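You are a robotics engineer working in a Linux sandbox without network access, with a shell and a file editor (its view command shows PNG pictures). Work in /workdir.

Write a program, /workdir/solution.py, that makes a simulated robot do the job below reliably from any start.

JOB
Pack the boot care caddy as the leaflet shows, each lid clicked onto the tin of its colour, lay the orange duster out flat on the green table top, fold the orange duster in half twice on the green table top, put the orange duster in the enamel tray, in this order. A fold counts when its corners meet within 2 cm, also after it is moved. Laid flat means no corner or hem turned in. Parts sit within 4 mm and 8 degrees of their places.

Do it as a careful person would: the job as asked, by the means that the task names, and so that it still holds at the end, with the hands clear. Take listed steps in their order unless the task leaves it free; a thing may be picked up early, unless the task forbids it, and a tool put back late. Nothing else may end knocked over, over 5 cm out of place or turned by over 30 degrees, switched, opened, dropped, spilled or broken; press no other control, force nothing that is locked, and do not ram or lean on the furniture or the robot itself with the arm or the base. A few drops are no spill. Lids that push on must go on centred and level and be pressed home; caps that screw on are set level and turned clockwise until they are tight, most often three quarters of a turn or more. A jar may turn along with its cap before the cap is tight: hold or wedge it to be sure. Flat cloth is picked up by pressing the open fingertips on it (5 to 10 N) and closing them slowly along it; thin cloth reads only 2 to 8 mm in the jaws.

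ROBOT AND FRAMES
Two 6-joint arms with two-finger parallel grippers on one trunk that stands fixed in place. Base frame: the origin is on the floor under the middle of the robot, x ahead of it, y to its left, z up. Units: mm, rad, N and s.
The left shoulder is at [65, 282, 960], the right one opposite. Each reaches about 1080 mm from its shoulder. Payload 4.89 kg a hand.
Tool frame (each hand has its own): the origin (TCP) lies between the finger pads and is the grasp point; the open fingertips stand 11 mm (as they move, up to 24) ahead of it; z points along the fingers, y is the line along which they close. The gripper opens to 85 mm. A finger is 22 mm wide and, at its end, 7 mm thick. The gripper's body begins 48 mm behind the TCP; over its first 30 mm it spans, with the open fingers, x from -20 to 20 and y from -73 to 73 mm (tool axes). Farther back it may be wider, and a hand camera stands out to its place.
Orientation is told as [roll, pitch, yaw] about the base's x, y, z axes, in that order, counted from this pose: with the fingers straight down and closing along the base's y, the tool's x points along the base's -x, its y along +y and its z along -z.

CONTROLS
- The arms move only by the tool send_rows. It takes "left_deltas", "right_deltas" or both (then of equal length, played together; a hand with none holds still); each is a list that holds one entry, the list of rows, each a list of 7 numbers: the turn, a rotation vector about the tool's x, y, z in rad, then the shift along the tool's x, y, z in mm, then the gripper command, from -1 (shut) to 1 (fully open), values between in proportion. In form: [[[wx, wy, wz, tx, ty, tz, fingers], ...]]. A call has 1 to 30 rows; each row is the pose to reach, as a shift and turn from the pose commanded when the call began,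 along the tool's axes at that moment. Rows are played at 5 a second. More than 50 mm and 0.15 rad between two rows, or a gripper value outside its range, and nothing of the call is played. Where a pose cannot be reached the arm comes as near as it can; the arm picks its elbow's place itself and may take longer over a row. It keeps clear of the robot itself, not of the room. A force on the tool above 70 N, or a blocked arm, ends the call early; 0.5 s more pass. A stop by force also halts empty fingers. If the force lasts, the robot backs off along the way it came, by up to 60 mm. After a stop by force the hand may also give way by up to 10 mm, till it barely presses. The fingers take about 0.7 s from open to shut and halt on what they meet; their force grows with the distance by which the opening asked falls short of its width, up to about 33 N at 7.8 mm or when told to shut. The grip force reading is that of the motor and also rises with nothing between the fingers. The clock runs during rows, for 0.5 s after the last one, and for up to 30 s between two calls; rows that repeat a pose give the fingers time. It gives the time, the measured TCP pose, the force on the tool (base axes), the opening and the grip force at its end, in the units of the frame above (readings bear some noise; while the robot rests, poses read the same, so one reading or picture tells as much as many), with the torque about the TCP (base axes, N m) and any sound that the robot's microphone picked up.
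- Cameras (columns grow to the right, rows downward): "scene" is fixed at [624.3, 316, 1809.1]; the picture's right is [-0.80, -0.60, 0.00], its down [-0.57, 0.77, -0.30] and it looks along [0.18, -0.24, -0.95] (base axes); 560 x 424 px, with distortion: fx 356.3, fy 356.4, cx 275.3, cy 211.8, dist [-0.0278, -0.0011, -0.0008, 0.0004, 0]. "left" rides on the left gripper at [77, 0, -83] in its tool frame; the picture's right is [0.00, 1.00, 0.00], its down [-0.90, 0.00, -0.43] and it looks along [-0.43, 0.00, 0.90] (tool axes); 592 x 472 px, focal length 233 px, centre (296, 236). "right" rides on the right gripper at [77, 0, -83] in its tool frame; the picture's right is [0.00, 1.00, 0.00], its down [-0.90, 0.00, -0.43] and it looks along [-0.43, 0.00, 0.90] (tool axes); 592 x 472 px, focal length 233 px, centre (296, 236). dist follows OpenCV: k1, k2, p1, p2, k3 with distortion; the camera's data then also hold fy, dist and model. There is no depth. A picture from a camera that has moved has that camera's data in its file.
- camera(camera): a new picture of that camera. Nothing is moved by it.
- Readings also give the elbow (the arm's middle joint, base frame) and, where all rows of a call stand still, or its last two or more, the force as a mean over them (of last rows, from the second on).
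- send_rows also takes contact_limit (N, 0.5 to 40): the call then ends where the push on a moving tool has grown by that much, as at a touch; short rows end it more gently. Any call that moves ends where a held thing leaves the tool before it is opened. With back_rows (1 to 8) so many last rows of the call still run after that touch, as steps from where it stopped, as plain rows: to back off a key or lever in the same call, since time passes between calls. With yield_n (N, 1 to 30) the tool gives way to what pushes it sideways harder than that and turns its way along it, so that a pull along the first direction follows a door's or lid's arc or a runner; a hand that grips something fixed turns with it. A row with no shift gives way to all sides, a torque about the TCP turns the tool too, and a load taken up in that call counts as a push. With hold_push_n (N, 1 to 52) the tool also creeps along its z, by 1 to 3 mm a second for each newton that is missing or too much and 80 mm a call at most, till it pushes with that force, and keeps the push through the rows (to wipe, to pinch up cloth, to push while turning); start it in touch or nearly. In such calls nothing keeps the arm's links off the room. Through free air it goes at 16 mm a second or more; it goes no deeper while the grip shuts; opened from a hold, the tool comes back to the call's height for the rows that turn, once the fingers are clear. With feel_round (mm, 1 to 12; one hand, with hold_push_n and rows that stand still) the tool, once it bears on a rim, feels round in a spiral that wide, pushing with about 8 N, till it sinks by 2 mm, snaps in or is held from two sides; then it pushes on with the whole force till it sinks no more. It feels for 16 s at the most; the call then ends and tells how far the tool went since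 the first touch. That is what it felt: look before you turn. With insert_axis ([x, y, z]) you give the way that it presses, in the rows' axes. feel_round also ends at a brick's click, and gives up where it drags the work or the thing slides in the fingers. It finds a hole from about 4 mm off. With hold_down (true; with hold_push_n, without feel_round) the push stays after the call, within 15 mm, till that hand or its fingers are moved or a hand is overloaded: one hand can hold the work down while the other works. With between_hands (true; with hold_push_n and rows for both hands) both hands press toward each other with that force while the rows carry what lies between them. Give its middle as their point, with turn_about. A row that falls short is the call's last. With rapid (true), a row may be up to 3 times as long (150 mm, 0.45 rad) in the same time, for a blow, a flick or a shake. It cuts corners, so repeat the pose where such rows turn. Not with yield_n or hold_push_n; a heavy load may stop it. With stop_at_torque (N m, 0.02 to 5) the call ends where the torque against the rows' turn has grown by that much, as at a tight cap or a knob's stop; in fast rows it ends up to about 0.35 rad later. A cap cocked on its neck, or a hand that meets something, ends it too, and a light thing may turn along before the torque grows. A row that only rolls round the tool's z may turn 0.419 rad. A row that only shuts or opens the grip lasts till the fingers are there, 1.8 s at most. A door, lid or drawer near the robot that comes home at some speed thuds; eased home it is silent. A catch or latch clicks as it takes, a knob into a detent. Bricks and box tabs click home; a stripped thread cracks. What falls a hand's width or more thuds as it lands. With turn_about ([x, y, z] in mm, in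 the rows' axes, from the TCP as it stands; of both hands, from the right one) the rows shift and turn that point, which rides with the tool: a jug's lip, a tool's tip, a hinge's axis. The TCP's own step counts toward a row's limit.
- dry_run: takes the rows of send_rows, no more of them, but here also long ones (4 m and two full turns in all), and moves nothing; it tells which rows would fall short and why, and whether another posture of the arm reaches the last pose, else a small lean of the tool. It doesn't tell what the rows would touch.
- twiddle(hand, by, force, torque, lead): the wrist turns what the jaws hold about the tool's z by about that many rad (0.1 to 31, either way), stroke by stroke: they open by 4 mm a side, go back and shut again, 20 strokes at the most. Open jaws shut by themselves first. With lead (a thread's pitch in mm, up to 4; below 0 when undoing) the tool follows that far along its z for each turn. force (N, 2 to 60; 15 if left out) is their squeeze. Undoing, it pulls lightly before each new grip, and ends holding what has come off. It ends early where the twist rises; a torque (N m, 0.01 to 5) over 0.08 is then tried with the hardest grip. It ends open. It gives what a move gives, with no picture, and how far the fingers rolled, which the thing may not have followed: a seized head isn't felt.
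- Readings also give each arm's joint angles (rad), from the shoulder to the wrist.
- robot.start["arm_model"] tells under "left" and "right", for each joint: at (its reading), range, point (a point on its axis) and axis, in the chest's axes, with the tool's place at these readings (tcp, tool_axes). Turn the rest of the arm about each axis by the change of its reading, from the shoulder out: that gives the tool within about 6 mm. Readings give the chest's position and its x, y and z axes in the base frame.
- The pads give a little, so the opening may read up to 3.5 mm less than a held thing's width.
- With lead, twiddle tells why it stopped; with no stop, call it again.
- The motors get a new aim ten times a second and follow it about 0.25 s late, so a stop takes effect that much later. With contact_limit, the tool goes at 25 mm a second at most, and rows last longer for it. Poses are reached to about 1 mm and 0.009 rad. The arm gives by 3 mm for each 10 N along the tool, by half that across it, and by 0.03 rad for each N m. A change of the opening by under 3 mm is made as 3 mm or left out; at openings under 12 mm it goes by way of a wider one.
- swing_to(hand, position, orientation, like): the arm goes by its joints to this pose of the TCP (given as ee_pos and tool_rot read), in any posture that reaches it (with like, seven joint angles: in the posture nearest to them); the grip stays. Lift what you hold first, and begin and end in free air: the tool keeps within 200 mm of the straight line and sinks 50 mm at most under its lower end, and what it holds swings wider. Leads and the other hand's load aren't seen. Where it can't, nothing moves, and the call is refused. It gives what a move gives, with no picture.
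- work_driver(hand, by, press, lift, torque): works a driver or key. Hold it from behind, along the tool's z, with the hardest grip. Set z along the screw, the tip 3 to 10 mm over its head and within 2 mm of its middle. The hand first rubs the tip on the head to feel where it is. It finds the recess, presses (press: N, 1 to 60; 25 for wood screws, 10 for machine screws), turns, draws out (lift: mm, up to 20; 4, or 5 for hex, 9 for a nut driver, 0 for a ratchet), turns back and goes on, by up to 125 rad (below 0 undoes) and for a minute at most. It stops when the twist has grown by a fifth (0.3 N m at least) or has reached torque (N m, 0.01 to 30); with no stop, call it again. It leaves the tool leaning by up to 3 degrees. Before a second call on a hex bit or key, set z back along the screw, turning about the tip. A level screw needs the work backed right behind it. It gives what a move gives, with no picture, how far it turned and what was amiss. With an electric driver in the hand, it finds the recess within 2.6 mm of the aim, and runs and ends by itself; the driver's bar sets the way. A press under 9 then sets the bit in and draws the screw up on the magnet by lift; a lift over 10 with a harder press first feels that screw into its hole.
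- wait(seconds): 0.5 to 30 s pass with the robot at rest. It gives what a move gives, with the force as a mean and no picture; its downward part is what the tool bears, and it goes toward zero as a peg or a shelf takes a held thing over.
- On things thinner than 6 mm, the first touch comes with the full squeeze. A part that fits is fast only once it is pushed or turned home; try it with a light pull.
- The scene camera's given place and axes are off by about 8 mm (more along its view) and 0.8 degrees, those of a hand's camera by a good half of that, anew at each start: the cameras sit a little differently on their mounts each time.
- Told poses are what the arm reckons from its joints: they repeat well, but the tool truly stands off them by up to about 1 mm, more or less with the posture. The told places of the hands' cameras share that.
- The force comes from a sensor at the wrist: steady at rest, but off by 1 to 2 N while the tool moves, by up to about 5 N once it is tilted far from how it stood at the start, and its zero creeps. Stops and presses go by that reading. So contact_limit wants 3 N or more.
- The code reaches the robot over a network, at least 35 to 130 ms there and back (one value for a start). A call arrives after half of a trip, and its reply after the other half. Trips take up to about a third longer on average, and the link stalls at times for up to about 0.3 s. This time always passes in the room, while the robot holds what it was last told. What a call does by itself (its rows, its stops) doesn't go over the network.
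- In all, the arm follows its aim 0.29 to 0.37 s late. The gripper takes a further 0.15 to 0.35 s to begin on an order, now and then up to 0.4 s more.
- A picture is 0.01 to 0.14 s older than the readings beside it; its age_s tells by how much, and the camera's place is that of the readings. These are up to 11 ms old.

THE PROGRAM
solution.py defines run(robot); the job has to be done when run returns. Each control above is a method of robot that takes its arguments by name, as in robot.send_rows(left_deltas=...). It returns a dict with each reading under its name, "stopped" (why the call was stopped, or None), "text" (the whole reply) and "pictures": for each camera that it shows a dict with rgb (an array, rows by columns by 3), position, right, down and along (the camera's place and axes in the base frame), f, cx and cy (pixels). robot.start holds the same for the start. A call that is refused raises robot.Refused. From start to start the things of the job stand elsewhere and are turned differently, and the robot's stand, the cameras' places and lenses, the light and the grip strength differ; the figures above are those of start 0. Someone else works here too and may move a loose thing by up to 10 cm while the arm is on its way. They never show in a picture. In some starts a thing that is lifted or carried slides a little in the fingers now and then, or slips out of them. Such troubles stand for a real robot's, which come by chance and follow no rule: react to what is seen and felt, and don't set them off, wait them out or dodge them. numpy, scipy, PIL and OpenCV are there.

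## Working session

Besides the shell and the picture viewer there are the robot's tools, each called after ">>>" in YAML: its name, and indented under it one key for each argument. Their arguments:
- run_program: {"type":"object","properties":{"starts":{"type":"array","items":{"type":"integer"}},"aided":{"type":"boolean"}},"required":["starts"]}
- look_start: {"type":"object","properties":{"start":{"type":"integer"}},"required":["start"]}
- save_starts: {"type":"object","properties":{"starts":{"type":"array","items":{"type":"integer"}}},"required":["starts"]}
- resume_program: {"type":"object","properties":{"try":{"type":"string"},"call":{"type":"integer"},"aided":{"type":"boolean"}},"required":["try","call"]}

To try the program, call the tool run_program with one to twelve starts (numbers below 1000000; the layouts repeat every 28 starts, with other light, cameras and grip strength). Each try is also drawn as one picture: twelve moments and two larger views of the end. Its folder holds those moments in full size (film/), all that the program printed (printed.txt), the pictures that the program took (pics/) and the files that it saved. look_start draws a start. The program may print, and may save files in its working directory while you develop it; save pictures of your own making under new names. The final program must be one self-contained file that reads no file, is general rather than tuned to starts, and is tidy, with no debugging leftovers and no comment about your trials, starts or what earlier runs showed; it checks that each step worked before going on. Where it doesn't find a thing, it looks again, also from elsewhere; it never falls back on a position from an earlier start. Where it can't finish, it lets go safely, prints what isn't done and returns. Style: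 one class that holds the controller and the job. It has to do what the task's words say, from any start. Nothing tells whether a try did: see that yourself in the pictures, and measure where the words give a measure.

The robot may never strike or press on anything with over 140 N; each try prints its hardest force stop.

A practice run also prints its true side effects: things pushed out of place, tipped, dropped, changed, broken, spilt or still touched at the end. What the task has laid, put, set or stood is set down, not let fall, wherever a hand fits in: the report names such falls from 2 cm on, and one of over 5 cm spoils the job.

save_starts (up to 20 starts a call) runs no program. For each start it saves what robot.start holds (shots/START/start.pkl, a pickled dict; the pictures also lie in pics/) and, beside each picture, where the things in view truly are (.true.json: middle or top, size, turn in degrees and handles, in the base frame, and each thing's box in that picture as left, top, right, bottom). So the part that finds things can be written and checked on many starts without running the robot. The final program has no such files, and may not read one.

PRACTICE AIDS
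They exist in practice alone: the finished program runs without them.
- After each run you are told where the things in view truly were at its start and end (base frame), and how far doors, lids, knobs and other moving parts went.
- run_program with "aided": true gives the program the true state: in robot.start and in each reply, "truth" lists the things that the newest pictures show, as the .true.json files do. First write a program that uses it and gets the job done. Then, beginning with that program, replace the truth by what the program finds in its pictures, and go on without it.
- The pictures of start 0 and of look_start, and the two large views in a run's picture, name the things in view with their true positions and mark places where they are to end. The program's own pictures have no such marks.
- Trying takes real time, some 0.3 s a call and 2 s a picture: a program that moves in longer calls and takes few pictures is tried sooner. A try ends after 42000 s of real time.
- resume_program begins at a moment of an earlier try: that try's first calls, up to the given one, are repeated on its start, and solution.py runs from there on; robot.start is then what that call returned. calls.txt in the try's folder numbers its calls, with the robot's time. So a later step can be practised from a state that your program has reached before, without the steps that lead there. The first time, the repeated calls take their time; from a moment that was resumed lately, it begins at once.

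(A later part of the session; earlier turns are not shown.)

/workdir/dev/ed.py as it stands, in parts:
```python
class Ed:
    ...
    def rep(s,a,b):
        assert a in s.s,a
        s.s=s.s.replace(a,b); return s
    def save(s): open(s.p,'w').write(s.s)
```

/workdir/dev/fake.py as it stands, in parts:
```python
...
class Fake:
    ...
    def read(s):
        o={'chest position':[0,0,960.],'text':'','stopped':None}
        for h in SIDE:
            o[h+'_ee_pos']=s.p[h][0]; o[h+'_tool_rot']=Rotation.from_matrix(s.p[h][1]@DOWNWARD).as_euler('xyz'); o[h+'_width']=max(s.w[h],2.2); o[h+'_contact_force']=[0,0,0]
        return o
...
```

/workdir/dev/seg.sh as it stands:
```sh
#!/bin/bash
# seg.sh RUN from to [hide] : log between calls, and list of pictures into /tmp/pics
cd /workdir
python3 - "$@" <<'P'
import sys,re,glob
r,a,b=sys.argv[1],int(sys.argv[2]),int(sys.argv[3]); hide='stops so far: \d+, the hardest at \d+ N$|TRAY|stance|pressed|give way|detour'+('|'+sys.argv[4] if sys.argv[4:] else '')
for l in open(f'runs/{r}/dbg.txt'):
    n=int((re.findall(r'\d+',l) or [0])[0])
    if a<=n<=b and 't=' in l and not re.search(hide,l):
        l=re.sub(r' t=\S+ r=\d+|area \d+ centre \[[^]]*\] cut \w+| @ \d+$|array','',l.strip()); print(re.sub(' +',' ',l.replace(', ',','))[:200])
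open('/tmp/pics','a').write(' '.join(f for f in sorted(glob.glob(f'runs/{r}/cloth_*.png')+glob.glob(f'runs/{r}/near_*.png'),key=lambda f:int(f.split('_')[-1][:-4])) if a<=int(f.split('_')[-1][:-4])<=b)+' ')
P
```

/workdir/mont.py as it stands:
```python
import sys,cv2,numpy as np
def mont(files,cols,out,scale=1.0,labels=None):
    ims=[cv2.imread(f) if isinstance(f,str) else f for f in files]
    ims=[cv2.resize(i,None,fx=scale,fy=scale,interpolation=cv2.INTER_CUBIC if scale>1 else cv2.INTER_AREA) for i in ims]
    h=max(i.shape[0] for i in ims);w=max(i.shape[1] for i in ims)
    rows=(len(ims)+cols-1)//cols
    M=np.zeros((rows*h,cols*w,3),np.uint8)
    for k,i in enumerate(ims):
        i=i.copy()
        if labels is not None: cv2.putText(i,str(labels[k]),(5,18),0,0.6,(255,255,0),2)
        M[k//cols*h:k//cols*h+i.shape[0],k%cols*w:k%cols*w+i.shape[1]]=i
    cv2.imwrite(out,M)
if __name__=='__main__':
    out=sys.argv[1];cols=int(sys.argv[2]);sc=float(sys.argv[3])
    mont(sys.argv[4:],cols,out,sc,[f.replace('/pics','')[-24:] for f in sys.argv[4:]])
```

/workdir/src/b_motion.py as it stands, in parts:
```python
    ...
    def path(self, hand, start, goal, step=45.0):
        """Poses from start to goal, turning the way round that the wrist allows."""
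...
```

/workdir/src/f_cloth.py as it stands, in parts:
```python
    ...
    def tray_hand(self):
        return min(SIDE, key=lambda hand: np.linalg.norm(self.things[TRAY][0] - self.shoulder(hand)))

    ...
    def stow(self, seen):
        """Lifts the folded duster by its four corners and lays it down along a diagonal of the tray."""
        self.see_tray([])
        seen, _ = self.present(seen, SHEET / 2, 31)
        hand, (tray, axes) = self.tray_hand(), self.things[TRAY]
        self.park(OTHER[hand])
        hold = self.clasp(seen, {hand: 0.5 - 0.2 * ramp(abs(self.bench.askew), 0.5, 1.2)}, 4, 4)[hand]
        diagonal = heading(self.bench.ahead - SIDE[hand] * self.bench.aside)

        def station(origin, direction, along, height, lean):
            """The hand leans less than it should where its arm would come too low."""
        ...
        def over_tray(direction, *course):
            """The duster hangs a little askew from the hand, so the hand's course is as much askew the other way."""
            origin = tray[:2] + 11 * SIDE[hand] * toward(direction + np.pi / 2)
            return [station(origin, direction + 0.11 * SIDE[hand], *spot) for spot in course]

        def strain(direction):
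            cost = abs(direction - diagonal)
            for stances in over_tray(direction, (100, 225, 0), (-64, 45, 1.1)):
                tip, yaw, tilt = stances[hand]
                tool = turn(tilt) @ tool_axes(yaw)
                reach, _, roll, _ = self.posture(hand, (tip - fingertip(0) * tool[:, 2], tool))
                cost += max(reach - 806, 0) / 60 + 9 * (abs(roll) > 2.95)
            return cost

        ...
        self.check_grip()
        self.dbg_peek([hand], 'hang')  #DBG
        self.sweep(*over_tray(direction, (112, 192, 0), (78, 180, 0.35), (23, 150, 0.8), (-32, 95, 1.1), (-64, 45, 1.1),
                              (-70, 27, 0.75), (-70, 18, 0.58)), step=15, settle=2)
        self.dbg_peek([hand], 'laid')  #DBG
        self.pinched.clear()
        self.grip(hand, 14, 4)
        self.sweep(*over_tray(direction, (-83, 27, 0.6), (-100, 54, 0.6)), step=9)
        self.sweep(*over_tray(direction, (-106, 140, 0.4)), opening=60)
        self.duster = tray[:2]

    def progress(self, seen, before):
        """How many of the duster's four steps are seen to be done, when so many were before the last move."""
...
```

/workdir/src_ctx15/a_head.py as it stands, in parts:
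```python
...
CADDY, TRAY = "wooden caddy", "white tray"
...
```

View /workdir/v/a.png

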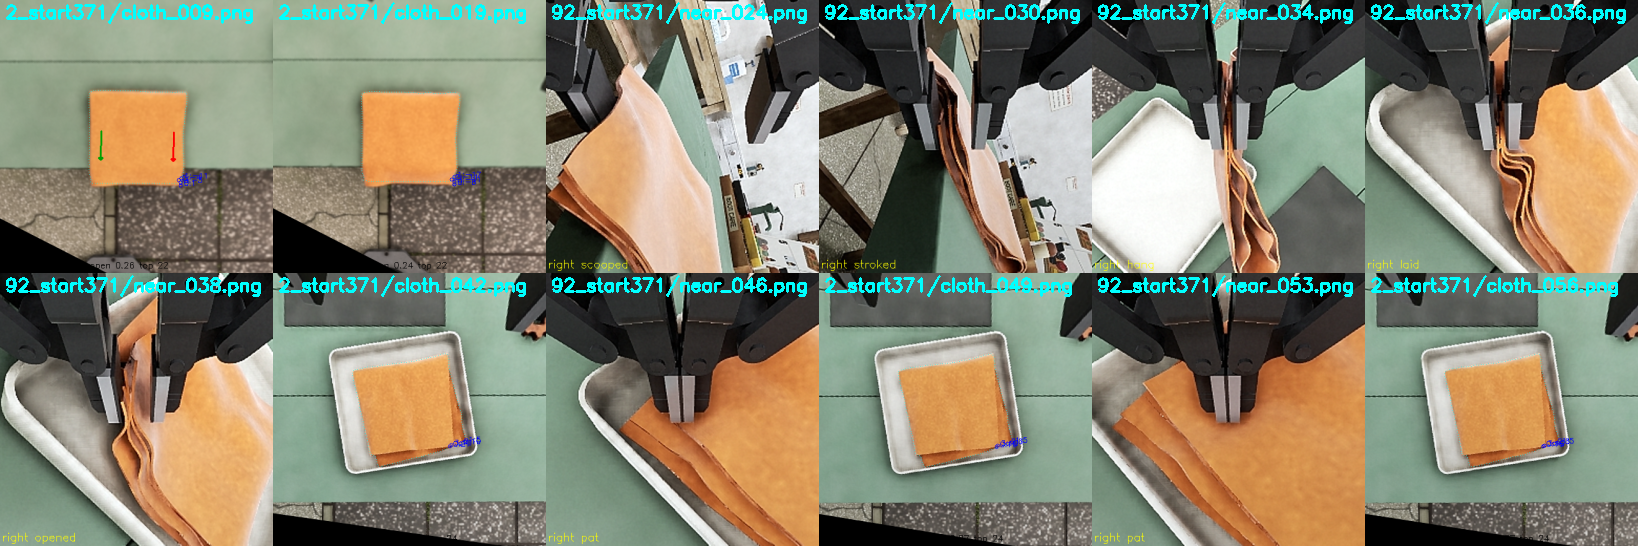

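```bash
cd /workdir; python3 - <<'P'
import sys; sys.path.insert(0,'dev')
from ed import Ed
Ed('f_cloth').rep('''over_tray(direction, (112, 192, 0), (78, 180, 0.35), (23, 150, 0.8), (-32, 95, 1.1), (-64, 45, 1.1),
                              (-70, 27, 0.75), (-70, 18, 0.58))''','''over_tray(direction, *LAY)''').rep("over_tray(direction, (-83, 27, 0.6), (-100, 54, 0.6))","over_tray(direction, *OUT)").save()
P
cat >> src/z_debug.py <<'P'
LAY=(124,190,0),(88,178,.35),(28,150,.8),(-35,98,1.1),(-72,52,1.1),(-88,42,1.1),(-88,27,.75),(-86,18,.58)
OUT=(-96,30,.6),(-110,56,.6)
P
python3 - <<'P'
s=open('/workdir/dev/x37.tmpl').read()
s=s[:s.index('    h=j.tray_hand()')]+"    print('centre',seen.centre-j.things[TRAY][0][:2],j.progress(seen,3))\n"
open('/workdir/dev/x37.tmpl','w').write(s)
P
dev/x.sh x37 "087_start371:381" 'PEEK=True'
```

```text
(no output)
```

>>> resume_program:
  try: "087_start371"
  call: 381
  aided: true

```text
start 371: the program ran to its end; ended at 810 s after 42 calls; force stops 0; side effects: none; picture: runs/093_start371/film.png
truly, at the start (base frame, mm): boot care caddy middle [920.0, 197.0, 753.0], turned -87.0 degrees; black polish tin middle [727.0, 201.0, 757.0], turned -132.0 degrees; red polish tin middle [748.0, 375.0, 757.0], turned -93.0 degrees; green polish tin middle [731.0, -2.0, 757.0], turned -80.0 degrees; black shoe brush middle [862.0, -13.0, 757.0], turned 97.0 degrees; yellow shoe brush middle [823.0, 370.0, 757.0], turned -90.0 degrees; leather oil bottle middle [808.0, 238.0, 777.0], turned -107.0 degrees; black tin lid middle [721.0, 111.0, 746.0], turned -117.0 degrees; red tin lid middle [656.0, 418.0, 746.0], turned 38.0 degrees; green tin lid middle [696.0, 303.0, 746.0], turned -93.0 degrees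; orange duster middle [951.0, -336.0, 763.0], its own corners [[1000.0, -258.0, 744.0], [1024.0, -321.0, 750.0], [863.0, -336.0, 741.0], [894.0, -251.0, 745.0]], 23% lying open; green table top top [850.0, -260.0, 740.0], turned -90.0 degrees; tray top [746.0, -376.0, 744.0], turned -81.0 degrees; enamel tray middle [746.0, -376.0, 752.0], turned -81.0 degrees
truly, at the end (base frame, mm): boot care caddy middle [959.0, 196.0, 753.0], turned -90.0 degrees; black polish tin middle [980.0, 288.0, 769.0], turned -127.0 degrees; red polish tin middle [980.0, 219.0, 769.0], turned -99.0 degrees; green polish tin middle [980.0, 151.0, 769.0], turned -63.0 degrees; black shoe brush middle [924.0, 257.0, 769.0], turned -90.0 degrees; yellow shoe brush middle [922.0, 133.0, 769.0], turned 89.0 degrees; leather oil bottle middle [980.0, 93.0, 789.0], turned -162.0 degrees; black tin lid middle [980.0, 288.0, 783.0], turned -111.0 degrees; red tin lid middle [980.0, 219.0, 783.0], turned -16.0 degrees; green tin lid middle [980.0, 151.0, 783.0], turned -141.0 degrees; orange duster middle [732.0, -393.0, 748.0], its own corners [[676.0, -473.0, 754.0], [680.0, -478.0, 745.0], [680.0, -473.0, 748.0], [678.0, -475.0, 750.0]], 26% lying open; green table top top [850.0, -260.0, 740.0], turned -90.0 degrees; tray top [746.0, -376.0, 744.0], turned -81.0 degrees; enamel tray middle [746.0, -376.0, 752.0], turned -81.0 degrees; rusty toothed disc middle [880.0, -590.0, 746.0], turned -90.0 degrees; roller wing nut middle [790.0, -725.0, 883.0], turned -90.0 degrees
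start -3,4,7 -7,1,8 -12,1,12 | [ 574. -104.  729.] 17
scooped -1,3,8 -6,0,9 -9,-1,13 | [ 567. -104.  731.] 16
stroked -2,5,2 -6,1,5 -9,1,9 | [ 572. -114.  744.] 13
hang -3,4,-1 -2,4,5 -4,8,6 | [ 830. -317.  980.] 11
laid -3,4,-1 -4,2,5 -7,5,7 | [ 695. -463.  775.] 11
opened -1,3,0 -2,2,7 -4,7,11 | [ 690. -465.  774.] 14
end 0,5,3 -2,3,5 -4,5,9 | [ 680. -478.  745.] 11
centre [-10.  -14.5] 4
```

```bash
cd /workdir; rm -f /tmp/pics; dev/seg.sh 093_start371 30 99 'CLOTH' 2>/dev/null;  python3 mont.py v/a.png 5 0.62 $(cat /tmp/pics)
```

```text
31 clasped right tip [582.6 -93.9 744.3] F [ 1.6 -1.9 7. ] w 4.5 |
31 stow [44.8 54. ] 0.1603977510439023
42 frame 11.8 154 158 area 26.0 fill 0.96 blunt [3.3 3.3 3.4 0.9] [92. 85. 88. 93.] -4
```

View /workdir/v/a.png

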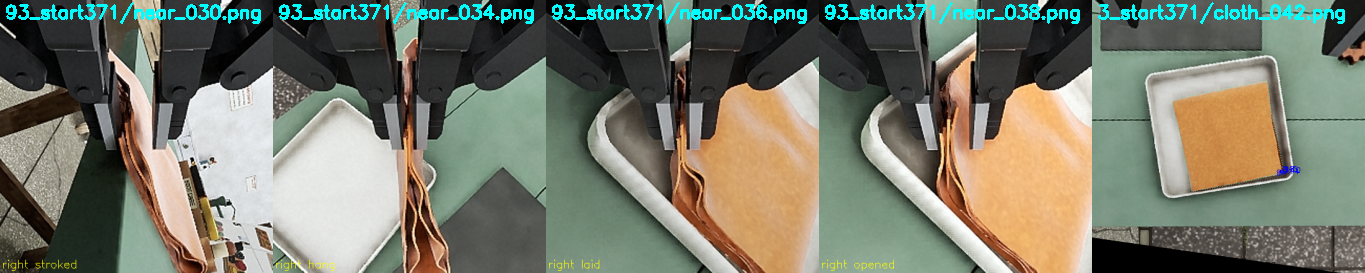

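```bash
cd /workdir; python3 - <<'P'
import sys; sys.path.insert(0,'dev')
from ed import Ed
Ed('f_cloth').rep('''over_tray(direction, *LAY)''','''over_tray(direction, (130, 190, 0), (92, 178, 0.35), (32, 150, 0.8), (-30, 98, 1.1), (-66, 52, 1.1),
                              (-83, 42, 1.1), (-83, 27, 0.75), (-82, 18, 0.58))''').rep("over_tray(direction, *OUT)","over_tray(direction, (-93, 29, 0.6), (-108, 56, 0.6))").rep("(100, 225, 0)","(122, 225, 0)").rep("(-106, 140, 0.4)","(-114, 140, 0.4)").rep("(-64, 45, 1.1)):","(-83, 42, 1.1)):").rep('''and lays it down along a diagonal of the tray."""''','''and lays it down along a diagonal of the tray.
        A short drag at the end draws the layers even."""''').save()
s=open('src/z_debug.py').read(); open('src/z_debug.py','w').write(s[:s.index('LAY=')])
P
cat dev/t51.py | head -40; grep -h -B1 "ROUND done [34]" runs/087*/dbg.txt runs/078*/dbg.txt runs/09*/dbg.txt | grep -v "^--" | paste - - | sed -E 's/.*frame \S+ (\S+ \S+) area (\S+) fill (\S+).*done (.).* ([0-9]+)\.\]/D\4 \1 \2 \3 s\5/' | sort | paste - - - -;  rm -f /tmp/pics; dev/seg.sh 087_start398 410 431 glided 2>/dev/null; dev/seg.sh 087_start390 529 539 'glided|side' 2>/dev/null; python3 mont.py v/a.png 4 0.9 $(cat /tmp/pics) runs/092_start371/cloth_042.png
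```

```text
import re,sys
from off import *
from multiprocessing import Pool
def one(d):
    out=[]; run=d.split('/')[-2]
    try: R=replay(run)
    except Exception as e: return out
    for l in open(d):
        m=re.match(r' *(\d+) .*ROUND done (\d)',l)
        if not m or int(m[1]) not in R: continue
        e=R[int(m[1])]; t=e['truth'].get('orange duster')
        if not t: continue
        c=np.array(t['own_corners']); D=np.sort(np.linalg.norm(c[:,None]-c,axis=-1)[np.triu_indices(4,1)])
        kind=1 if D[1]<60 and D[2]>240 else 2 if D[5]<70 and t['top_z']<775 else 0
        if not kind: continue
        j,v=restore(e); j.bench=e['extra']['bench']; s=j.silhouette(v,np.array(t['centre']))
        if not s: continue
        f=j.frame(s); short,long=sorted((f.depth,f.width))
        if kind==1:
            lo=snap(heading(c.mean(0)[:2]-s.centre),f.yaw+np.pi/2*(f.depth>f.width),2); h=j.hem(s,lo)
            out.append((kind,round(D[1]),f'{run}:{m[1]} d{m[2]} top {t["top_z"]-740:.0f} short {short:.0f} long {long:.0f} fill {f.fill:.3f} loose {h.length:.0f} {h.open} area {s.area/900:.1f}'))
        else:
            tips,p=j.tips(s,f.yaw); dg=np.linalg.norm(tips[:2]-tips[2:],axis=1)
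            out.append((kind,round(D[5]),f'{run}:{m[1]} d{m[2]} top {t["top_z"]-740:.0f} short {short:.0f} long {long:.0f} fill {f.fill:.3f} area {s.area/900:.1f} diag {dg.round()}'))
    return out
if __name__=='__main__':
    D=sorted(x for a in sys.argv[1:] for x in glob.glob(f'/workdir/runs/{a}*/dbg.txt'))
    for a in sorted(sum(Pool(2).map(one,D),[])): print(*a)
D3 147 156 23.3 0.911 s14	D3 152 158 23.1 0.861 s16	D3 154 155 25.4 0.954 s17	D3 154 156 25.3 0.948 s14
D3 154 158 25.5 0.947 s10	D3 155 157 25.9 0.958 s15	D3 155 158 26.0 0.955 s9	D3 156 156 26.1 0.961 s9
D3 156 156 26.4 0.974 s5	D3 156 157 26.0 0.953 s7	D3 156 157 26.2 0.96 s14	D3 156 157 26.2 0.963 s18
D3 156 157 26.4 0.968 s9	D3 156 158 25.9 0.943 s11	D3 156 158 26.0 0.947 s11	D3 156 158 26.2 0.959 s10
D3 156 159 26.0 0.942 s10	D3 157 158 26.1 0.947 s8	D3 157 158 26.3 0.955 s11	D3 157 158 26.4 0.953 s9
D3 157 159 26.2 0.946 s11	D4 146 160 24.5 0.951 s9	D4 150 159 24.8 0.934 s10	D4 150 160 24.6 0.926 s7
D4 153 159 24.7 0.918 s13	D4 153 161 26.1 0.95 s12	D4 154 157 24.6 0.916 s10	D4 154 161 25.8 0.939 s17
D4 154 161 26.2 0.952 s13	D4 155 159 25.4 0.926 s7	D4 155 160 25.7 0.931 s12	D4 155 161 25.8 0.938 s15
D4 155 164 26.6 0.941 s18	D4 157 166 27.5 0.955 s17	D4 158 156 25.2 0.92 s5	D4 158 156 26.2 0.951 s18
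D4 158 160 26.0 0.921 s13	D4 161 164 26.8 0.912 s21	D4 163 161 28.0 0.959 s17	
410 CLOTH open 0.96 top 747.0 [[582,-147,723],[568,146,733],[863,145,741],[863,-146,744]]
410 present 300.0012453274909 [-1.7 -0.6] -0.49999999999999434
410 clasp {'left': ([585.8,131.9]),'right': ([ 585.1,-135.1])} {'left': 1.25,'right': 1.25} 44
419 clasped left tip [586.3 131.5 742.1] F [-1.4 -4.7 5.4] w 2.0 | right tip [ 586.1 -135.3 740.9] F [1.7 1.2 0.8] w 1.5 |
423 CLOTH open 0.6 top 816.0 [[705,-126,813],[731,168,809],[607,137,743],[634,-152,741]]
424 CLOTH open 0.6 top 816.0 [[705,-126,813],[731,168,809],[607,137,743],[634,-152,741]]
424 shifts [([43.8,-7.5]),([69.9,-2.4])]
431 CLOTH open 0.54 top 755.0 [[616,-131,741],[625,162,747],[603,139,744],[636,-152,741]]
431 frame 2.4 162 317 area 52.0 fill 0.911 blunt [1. 4.1] [86. 78.] 407
431 ROUND done 0 open 0.54 top 15.0 pairs [ 29. 32. 270. 293. 293. 314.]
431 side 2 149.4 0.0 308 True
431 side 92 8.6 0.5 136 False
431 side -178 154.3 0.0 315 False
431 side -88 10.2 0.0 133 False
431 SMOOTH wipe -178 swing -2 [129. -5.2]
529 CLOTH open 0.52 top 750.0 [[693,172,741],[399,174,742],[398,172,743],[692,176,743]]
529 frame 90.5 152 307 area 50.0 fill 0.962 blunt [3.5 1.4 4.5 2.3] [91. 93. 81. 89.] 465
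529 ROUND done 2 open 0.52 top 10.0 pairs [ 2. 5. 293. 294. 294. 295.]
539 CLOTH open 0.48 top 766.0 [[486,151,741],[461,442,741],[459,443,743],[490,152,743]]
539 frame 91.5 297 169 area 47.1 fill 0.844 blunt [1.8 3.2 3.1 3. ] [92. 83. 84. 91.] 401
539 ROUND done 0 open 0.48 top 26.0 pairs [ 3. 5. 291. 292. 293. 293.]
539 SMOOTH wipe 2 swing -92 [-73.2 -10.5]
```

View /workdir/v/a.png

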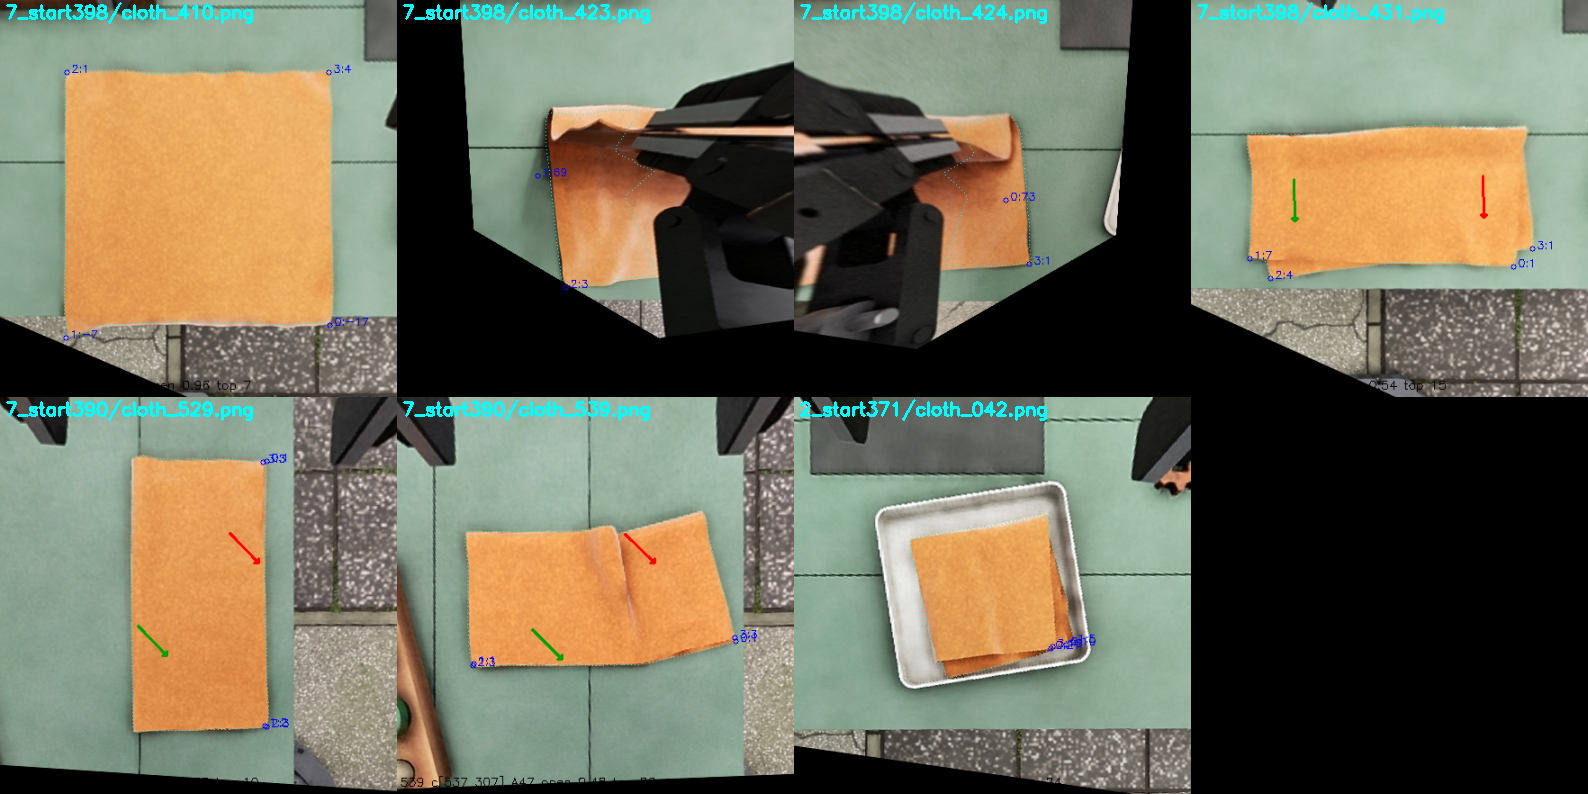

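```bash
cd /workdir; wc -l src/*.py; sed -n 1,260p src/f_cloth.py
```

```text
   234 src/a_head.py
   212 src/b_motion.py
   260 src/c_vision.py
   162 src/d_survey.py
   267 src/e_caddy.py
   202 src/e_fallen.py
  1036 src/f_cloth.py
    19 src/y_run.py
   126 src/z_debug.py
  2518 total

    # ---------------------------------------------------------------- seeing the duster and the tray

    def orange(self, view, places, level):
        """Where a view shows the duster's colour or its pale sheen, the caddy apart, and where it shows anything."""
        tone, shown = self.plan_view(view, places, TABLE + level)
        step, orange = places[1, 0, 0] - places[0, 0, 0], self.likeness(tone, "cloth") > 0.5
        sheen = (self.likeness(tone, "sheen") > 0.5) & (places @ self.table.axes[:2, 1] > self.table.low[1])
        orange = (shown & ndimage.binary_dilation(orange, iterations=int(12 / step), mask=sheen)).astype(np.uint8)
        margin = 4 if view.camera in self.calibrated else 14
        for name, (position, axes) in self.things.items():
            half_x, half_y, height = np.add(SIZE[shape_of(name)], margin)
            box = position + np.array(list(itertools.product((-half_x, half_x), (-half_y, half_y), (0, height)))) @ axes.T
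            shadow = view.eye + (box - view.eye) * (TABLE + level - view.eye[2]) / (box - view.eye)[:, 2:]
            if name != TRAY:
                hull = cv2.convexHull(((shadow[:, 1::-1] - places[0, 0, ::-1]) / step).astype(np.int32))
                cv2.fillConvexPoly(orange, hull, 0)
        return cv2.medianBlur(orange, 3), shown

    def silhouette(self, view, centre, level=2.0):
        """The outline of the duster as a view shows it, counter-clockwise, with a point every millimetre."""
        places = self.grid(centre, 340, 1)
        orange, shown = self.orange(view, places, level)
        local = (places @ self.table.axes[:2, :2])
        orange *= np.all((local > self.table.low - 25) & (local < self.table.high), -1)
        contours, _ = cv2.findContours(orange, cv2.RETR_EXTERNAL, cv2.CHAIN_APPROX_NONE)
        contour = max(contours, key=cv2.contourArea, default=None)
        if contour is None or cv2.contourArea(contour) < 10000:
            return None
        contour = contour[:, 0, ::-1]
        cut = ndimage.binary_dilation(np.pad(~shown[1:-1, 1:-1], 1, constant_values=True), iterations=3)
        rim = ndimage.gaussian_filter1d(places[0, 0] + contour, 1.5, axis=0, mode="wrap")
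        area = cv2.contourArea(rim.astype(np.float32), oriented=True)
        rim = np.concatenate([rim, rim[:1]])[::int(np.sign(area))]
        walked = np.concatenate([[0], np.cumsum(np.linalg.norm(np.diff(rim, axis=0), axis=1))])
        rim = np.stack([np.interp(np.arange(int(walked[-1])), walked, rim[:, k]) for k in (0, 1)], 1)
        moments = cv2.moments(rim.astype(np.float32))
        return SimpleNamespace(rim=rim, area=abs(area), cut=cut[tuple(contour.T)].sum() > 8, view=view,
                               centre=np.array([moments["m10"], moments["m01"]]) / moments["m00"])

    def spot_duster(self, views):
        """Where the views show the largest patch of the duster's colour on the table."""
        places = self.grid((700, 0), 900, 5)
        local = places @ self.table.axes[:2, :2]
        inside = np.all((local > self.table.low) & (local < self.table.high - 20), -1)
        patches = []
        for view in views:
            labels, count = ndimage.label(self.orange(view, places, 15)[0] * inside)
            patches += [places[labels == label + 1] for label in range(count)]
        largest = max(patches, key=len, default=[])
        return largest.mean(0) if len(largest) > 250 else None

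    def see_duster(self):
        """Looks at the duster from above until all of it is in the picture, searching the table if need be."""
        spots = self.table_spots()[::3]
        for attempt in range(8):
            if self.duster is None:
                spot = spots[attempt % len(spots)]
                hand = "left" if spot[1] > -100 else "right"
                self.park(OTHER[hand])
                self.duster = self.spot_duster([self.look_at(hand, spot, 420, opening=85), self.look("scene")])
                continue
            hand = self.packer if np.linalg.norm(self.duster - self.shoulder(self.packer)[:2]) < 995 else OTHER[self.packer]
            target = at(self.duster + 25 * unit(self.shoulder(hand)[:2] - self.duster), TABLE)
            self.park(OTHER[hand])
            seen = self.silhouette(self.look_at(hand, target, 340 + 25 * min(attempt, 3), opening=85), target)
            self.dbg_cloth(seen)  #DBG
            self.duster = seen and seen.centre
            if seen and (not seen.cut or attempt > 2):
                return seen
        raise RuntimeError("the duster is not to be seen")

    def fit_tray(self, view, pose):
        """Fits the tray to a view, allowing for a camera that sits higher or lower than it is told."""
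        fit = self.fit(view, TRAY, pose, self.level_freedoms("tray", 10), slight=[(0, 0, 25, 0, 0, 0)])
        self.dbg_tray(fit)  #DBG
        if fit and fit.support > 0.6 and fit.shown > 0.7 and abs(fit.pose[0][2] - TABLE) < 20:
            fit.pose = at(fit.pose[0], TABLE), fit.pose[1]
            return fit

    def see_tray(self, views):
        """Finds the tray, going to look at the likeliest places of it in the views.
        A camera that sees it for the first time is calibrated on it."""
        guesses = [guess for view in views for guess in self.guess_blocks(view, TRAY, (700, 0), 700)
                   if self.on_table(guess[1], -60)]
        places = [self.things[TRAY][0]] if TRAY in self.things else []
        places += [guess[1] for guess in sorted(guesses, key=lambda guess: -guess[0])[:3]]
        for place in places + self.table_spots()[::2]:
            for _ in range(2):
                hand = "left" if place[1] > 0 else "right"
                self.park(OTHER[hand])
                view = self.look_at(hand, place, 340, opening=85)
                guesses = [guess for guess in self.guess_blocks(view, TRAY, place, 330) if self.on_table(guess[1], -60)]
                if not guesses:
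                    break
                score, place, yaw = guesses[0]
                fits = [self.fit_tray(view, (place, spin(yaw + quarter))) for quarter in (0, np.pi / 2)]
                fit = min(filter(None, fits), key=lambda fit: fit.error, default=None)
                if score > 0.5 and fit:
                    if hand not in self.calibrated:
                        fits = [fit] + [self.fit_tray(self.look_at(hand, place, 280, twist), fit.pose) for twist in (-1.3, 1.3)]
                        self.calibrate(hand, [(TRAY, fit) for fit in fits if fit])
                        self.aim(view)
                        fit = self.fit_tray(view, fit.pose) or fit
                    self.things[TRAY] = fit.pose
                    return view
        raise RuntimeError("the tray is not to be seen")

    def outside_tray(self, places):
        """How far places lie outside the tray's rim."""
        position, axes = self.things[TRAY]
        return (abs((places - position[:2]) @ axes[:2, :2]) - SIZE["tray"][:2]).max(-1)

    @staticmethod
    def corner(rim, index):
        """The tip of the outline near a point of it, and the directions of the edges after and before."""
        lines = []
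        for way in (1, -1):
            points = rim[(index + way * np.arange(8, 45)) % len(rim)]
            direction = np.linalg.svd(points - points.mean(0))[2][0]
            lines.append((points.mean(0), direction * np.sign(direction @ (points[-1] - points[0]))))
        (first, after), (second, before) = lines
        tip = first + after * np.linalg.lstsq(np.stack([after, -before], 1), second - first, rcond=None)[0][0]
        blunt = np.linalg.norm(rim - tip, axis=1).min()
        angle = (heading(before) - heading(after)) % (2 * np.pi)
        return SimpleNamespace(tip=tip if blunt < 6 else rim[index], index=index, blunt=blunt, angle=angle,
                               inward=toward(heading(after) + angle / 2))

    def outermost(self, seen, direction):
        return self.corner(seen.rim, np.argmax(seen.rim @ direction)).tip

    def corners(self, rim):
        """The outline's corners, in their order."""
        ahead, behind = np.roll(rim, -18, 0) - rim, rim - np.roll(rim, 18, 0)
        bend = wrap(heading(ahead.T) - heading(behind.T))
        sharpest = (bend == ndimage.maximum_filter1d(bend, 45, mode="wrap")) & (bend > 0.6)
        found = [self.corner(rim, index) for index in np.flatnonzero(sharpest)]
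        return [corner for corner in found if corner.angle < 2.3 and depth_in(rim, corner.tip + 55 * corner.inward) > 12]

    # ---------------------------------------------------------------- choosing where to work

    def find_edge(self, views):
        """Measures the line of the table's front edge closely."""
        table = self.table
        places = (np.arange(table.low[0], table.high[0], 6)[:, None, None] * table.axes[:2, 0]
                  + (table.low[1] + np.arange(-30, 30, 0.5))[:, None] * table.axes[:2, 1])
        points = []
        for view in views:
            tone, shown = self.plan_view(view, places, TABLE)
            green = self.likeness(tone, "table") > 0.5
            change = np.linalg.norm(ndimage.gaussian_filter1d(tone, 3, axis=1, order=1), axis=-1)
            clean = shown.all(1) & green[:, -20:].all(1) & ~green[:, :20].any(1) & (self.likeness(tone, "cloth") < 0.5).all(1)
            points += list(places[clean, change[clean].argmax(1)])
        self.P('edge points', len(points), table.low[1], np.degrees(heading(table.axes[:, 1])))  #DBG
        if len(points) > 30:
            along, point = cv2.fitLine(np.float32(points), cv2.DIST_L1, 0, 0.01, 0.001).reshape(2, 2)
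            table.axes = spin(heading(along * np.sign(along @ table.axes[:2, 0])))
            table.low[1] = point @ table.axes[:2, 1]
            self.P('edge', table.low[1], np.degrees(heading(table.axes[:, 1])), np.percentile(points @ table.axes[:2, 1], (10, 30, 70, 90)))  #DBG

    def map_ground(self, views):
        """Maps how far each place is from the end of the bare table, and from things that stand on it."""
        places = self.grid((700, 0), 900, 4)
        bare = ndimage.binary_closing(self.bare_table(views, places), iterations=3)
        for name in (CADDY, TRAY):
            position, axes = self.things[name]
            bare &= distance_to(shape_of(name), (np.dstack([places, 0 * bare + TABLE + 9]) - position) @ axes) > 0
        local = places @ self.table.axes[:2, :2]
        self.table.low[1] = np.percentile(local[bare][:, 1], 0.4)
        clear = bare | (local[..., 1] < self.table.low[1] + 12) & (local[..., 1] > self.table.low[1] - 200)
        self.ground = places, *(4 * (ndimage.distance_transform_edt(free) - ndimage.distance_transform_edt(~free))
                                for free in (bare, clear))

    def leeway(self, points):
        """For each set of points, how far it stays from the end of the bare table, and from things."""
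        places, *layers = self.ground
        spots = np.moveaxis(points - places[0, 0], -1, 0) / 4
        return [ndimage.map_coordinates(layer, spots, order=1, mode="nearest").min(-1) for layer in layers]

    def site(self, lying, passing, hands, facing):
        """The best origin and heading for a lay, whose points must lie on the bare table or pass clear of things
        or be reached by a hand. It should head so far round from straight away from the robot."""
        places, bare, _ = self.ground
        origins = places[(bare > 30) & (np.linalg.norm(places, axis=-1) < 1050)][::3]
        best = None
        for yaw in heading(self.table.axes[:, 0]) + np.radians(np.arange(0, 360, 5)):
            askew = abs(wrap(yaw - facing - heading(origins.T)))
            near, askew = origins[askew < 0.8], askew[askew < 0.8]
            if not len(near):
                continue

            def placed(points):
                return near[:, None] + np.array(points) @ spin(yaw)[:2, :2].T

            cost = 25 * askew ** 2
            for room, enough in ((self.leeway(placed(passing))[1], 20), (self.leeway(placed(lying))[0], 30)):
                cost += 0.5 * np.maximum(enough - room, 0) + 3 * np.maximum(10 - room, 0)
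            for hand, points in hands.items():
                far = np.linalg.norm(placed(points) - self.shoulder(hand)[:2], axis=-1)
                cost += (np.maximum(abs(far - 620) - 180, 0) ** 2).sum(1) / 1200
            if best is None or cost.min() < best[0]:
                best = cost.min(), near[cost.argmin()], toward(yaw)
        self.P('site', best[0], best[1], np.degrees(heading(best[2])))  #DBG
        return best[1:]

    def make_room(self):
        """Pushes the caddy back by a little, and square to the table's edge, with the sides of both fingers."""
        hand, (position, axes), back = self.packer, self.things[CADDY], self.table.axes[:, 1]
        depth = min(40 - 16 * abs(axes[:, 0] @ back), self.table.back - 105 - position @ back)
        goal = position + (depth - 58 - 10) * back + 13 * UP
        start = goal - (depth + 12 + 60 * abs(axes[:, 0] @ back)) * back
        stance = heading(back), 0.35 * np.cross(back, UP)
        self.sweep({hand: (start + 130 * UP, *stance)}, {hand: (start + 20 * UP, *stance)}, opening=85, settle=1)
        self.sweep({hand: (start - 14 * UP + 14 * 0.35 * back, *stance)}, {hand: (goal - 14 * UP + 14 * 0.35 * back, *stance)},
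                   contact_limit=25)
        self.dbg2('pushed')  #DBG
        self.sweep({hand: (goal - 25 * back, *stance)}, {hand: (goal - 40 * back + 110 * UP, *stance)})
        self.things[CADDY] = position + depth * back, self.table.axes * ((1, 1, 1) if axes[:, 1] @ back > 0 else (-1, -1, 1))
        self.things.update({name: self.seat(name) for name in self.packed})
        view = self.look_at(hand, self.things[CADDY][0], 260, opening=85)
        self.see_caddy(view, {name: self.seat(name) for name in self.packed})

    def choose_bench(self):
        """Chooses the place on the table where the duster is to be laid out; tells how much room it leaves."""
        back, half = self.table.axes[:, 1], SHEET / 2
        middle = 0.6 * self.things[CADDY][0] + 0.4 * self.things[TRAY][0]
        middle += back * (self.table.low[1] + 190 - middle @ back)
        views = [self.look_at(self.packer, middle, 420, twist, opening=85) for twist in (-0.9, 0.9)]
        self.map_ground(views)
        self.find_edge(views)
        ahead, aside = self.table.axes[:2, 1], -self.table.axes[:2, 0]
        edges = self.table.low[1] * ahead + np.arange(-900, 900, 4)[:, None] * aside
        room = self.leeway(edges[:, None] + patch((35, SHEET + 7), (-half, half)) @ (ahead, aside))[0]
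        cost = 0.5 * np.maximum(30 - room, 0) + 3 * np.maximum(10 - room, 0)
        for (hand, side), along in itertools.product(SIDE.items(), (0, 270)):
            far = np.linalg.norm(edges + along * ahead + side * 120 * aside - self.shoulder(hand)[:2], axis=-1)
            cost += np.maximum(abs(far - 620) - 180, 0) ** 2 / 1200
        edge, room = edges[cost.argmin()], room[cost.argmin()]
        centre = edge + (half + np.clip(room + 4, 1, 7)) * ahead
        self.bench = SimpleNamespace(edge=edge, centre=centre, ahead=ahead, aside=aside,
                                     facing=snap(heading(centre), heading(ahead)), askew=wrap(heading(edge) - heading(ahead)))
        self.P('bench', edge, cost.min(), room)  #DBG
        return room

    def prepare_bench(self):
        """Finds the tray and the duster, and clears a place to work."""
        self.park(self.packer)
        views = [self.look("scene")]
        views.append(self.see_tray(views))
        self.duster = self.spot_duster(views)
        self.park(OTHER[self.packer])
        if self.choose_bench() < 14:
            self.make_room()
            self.choose_bench()

    # ---------------------------------------------------------------- handling cloth

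    def tip(self, hand):
        """Where a hand's fingertips are when they are shut."""
        position, axes = self.pose(hand)
```

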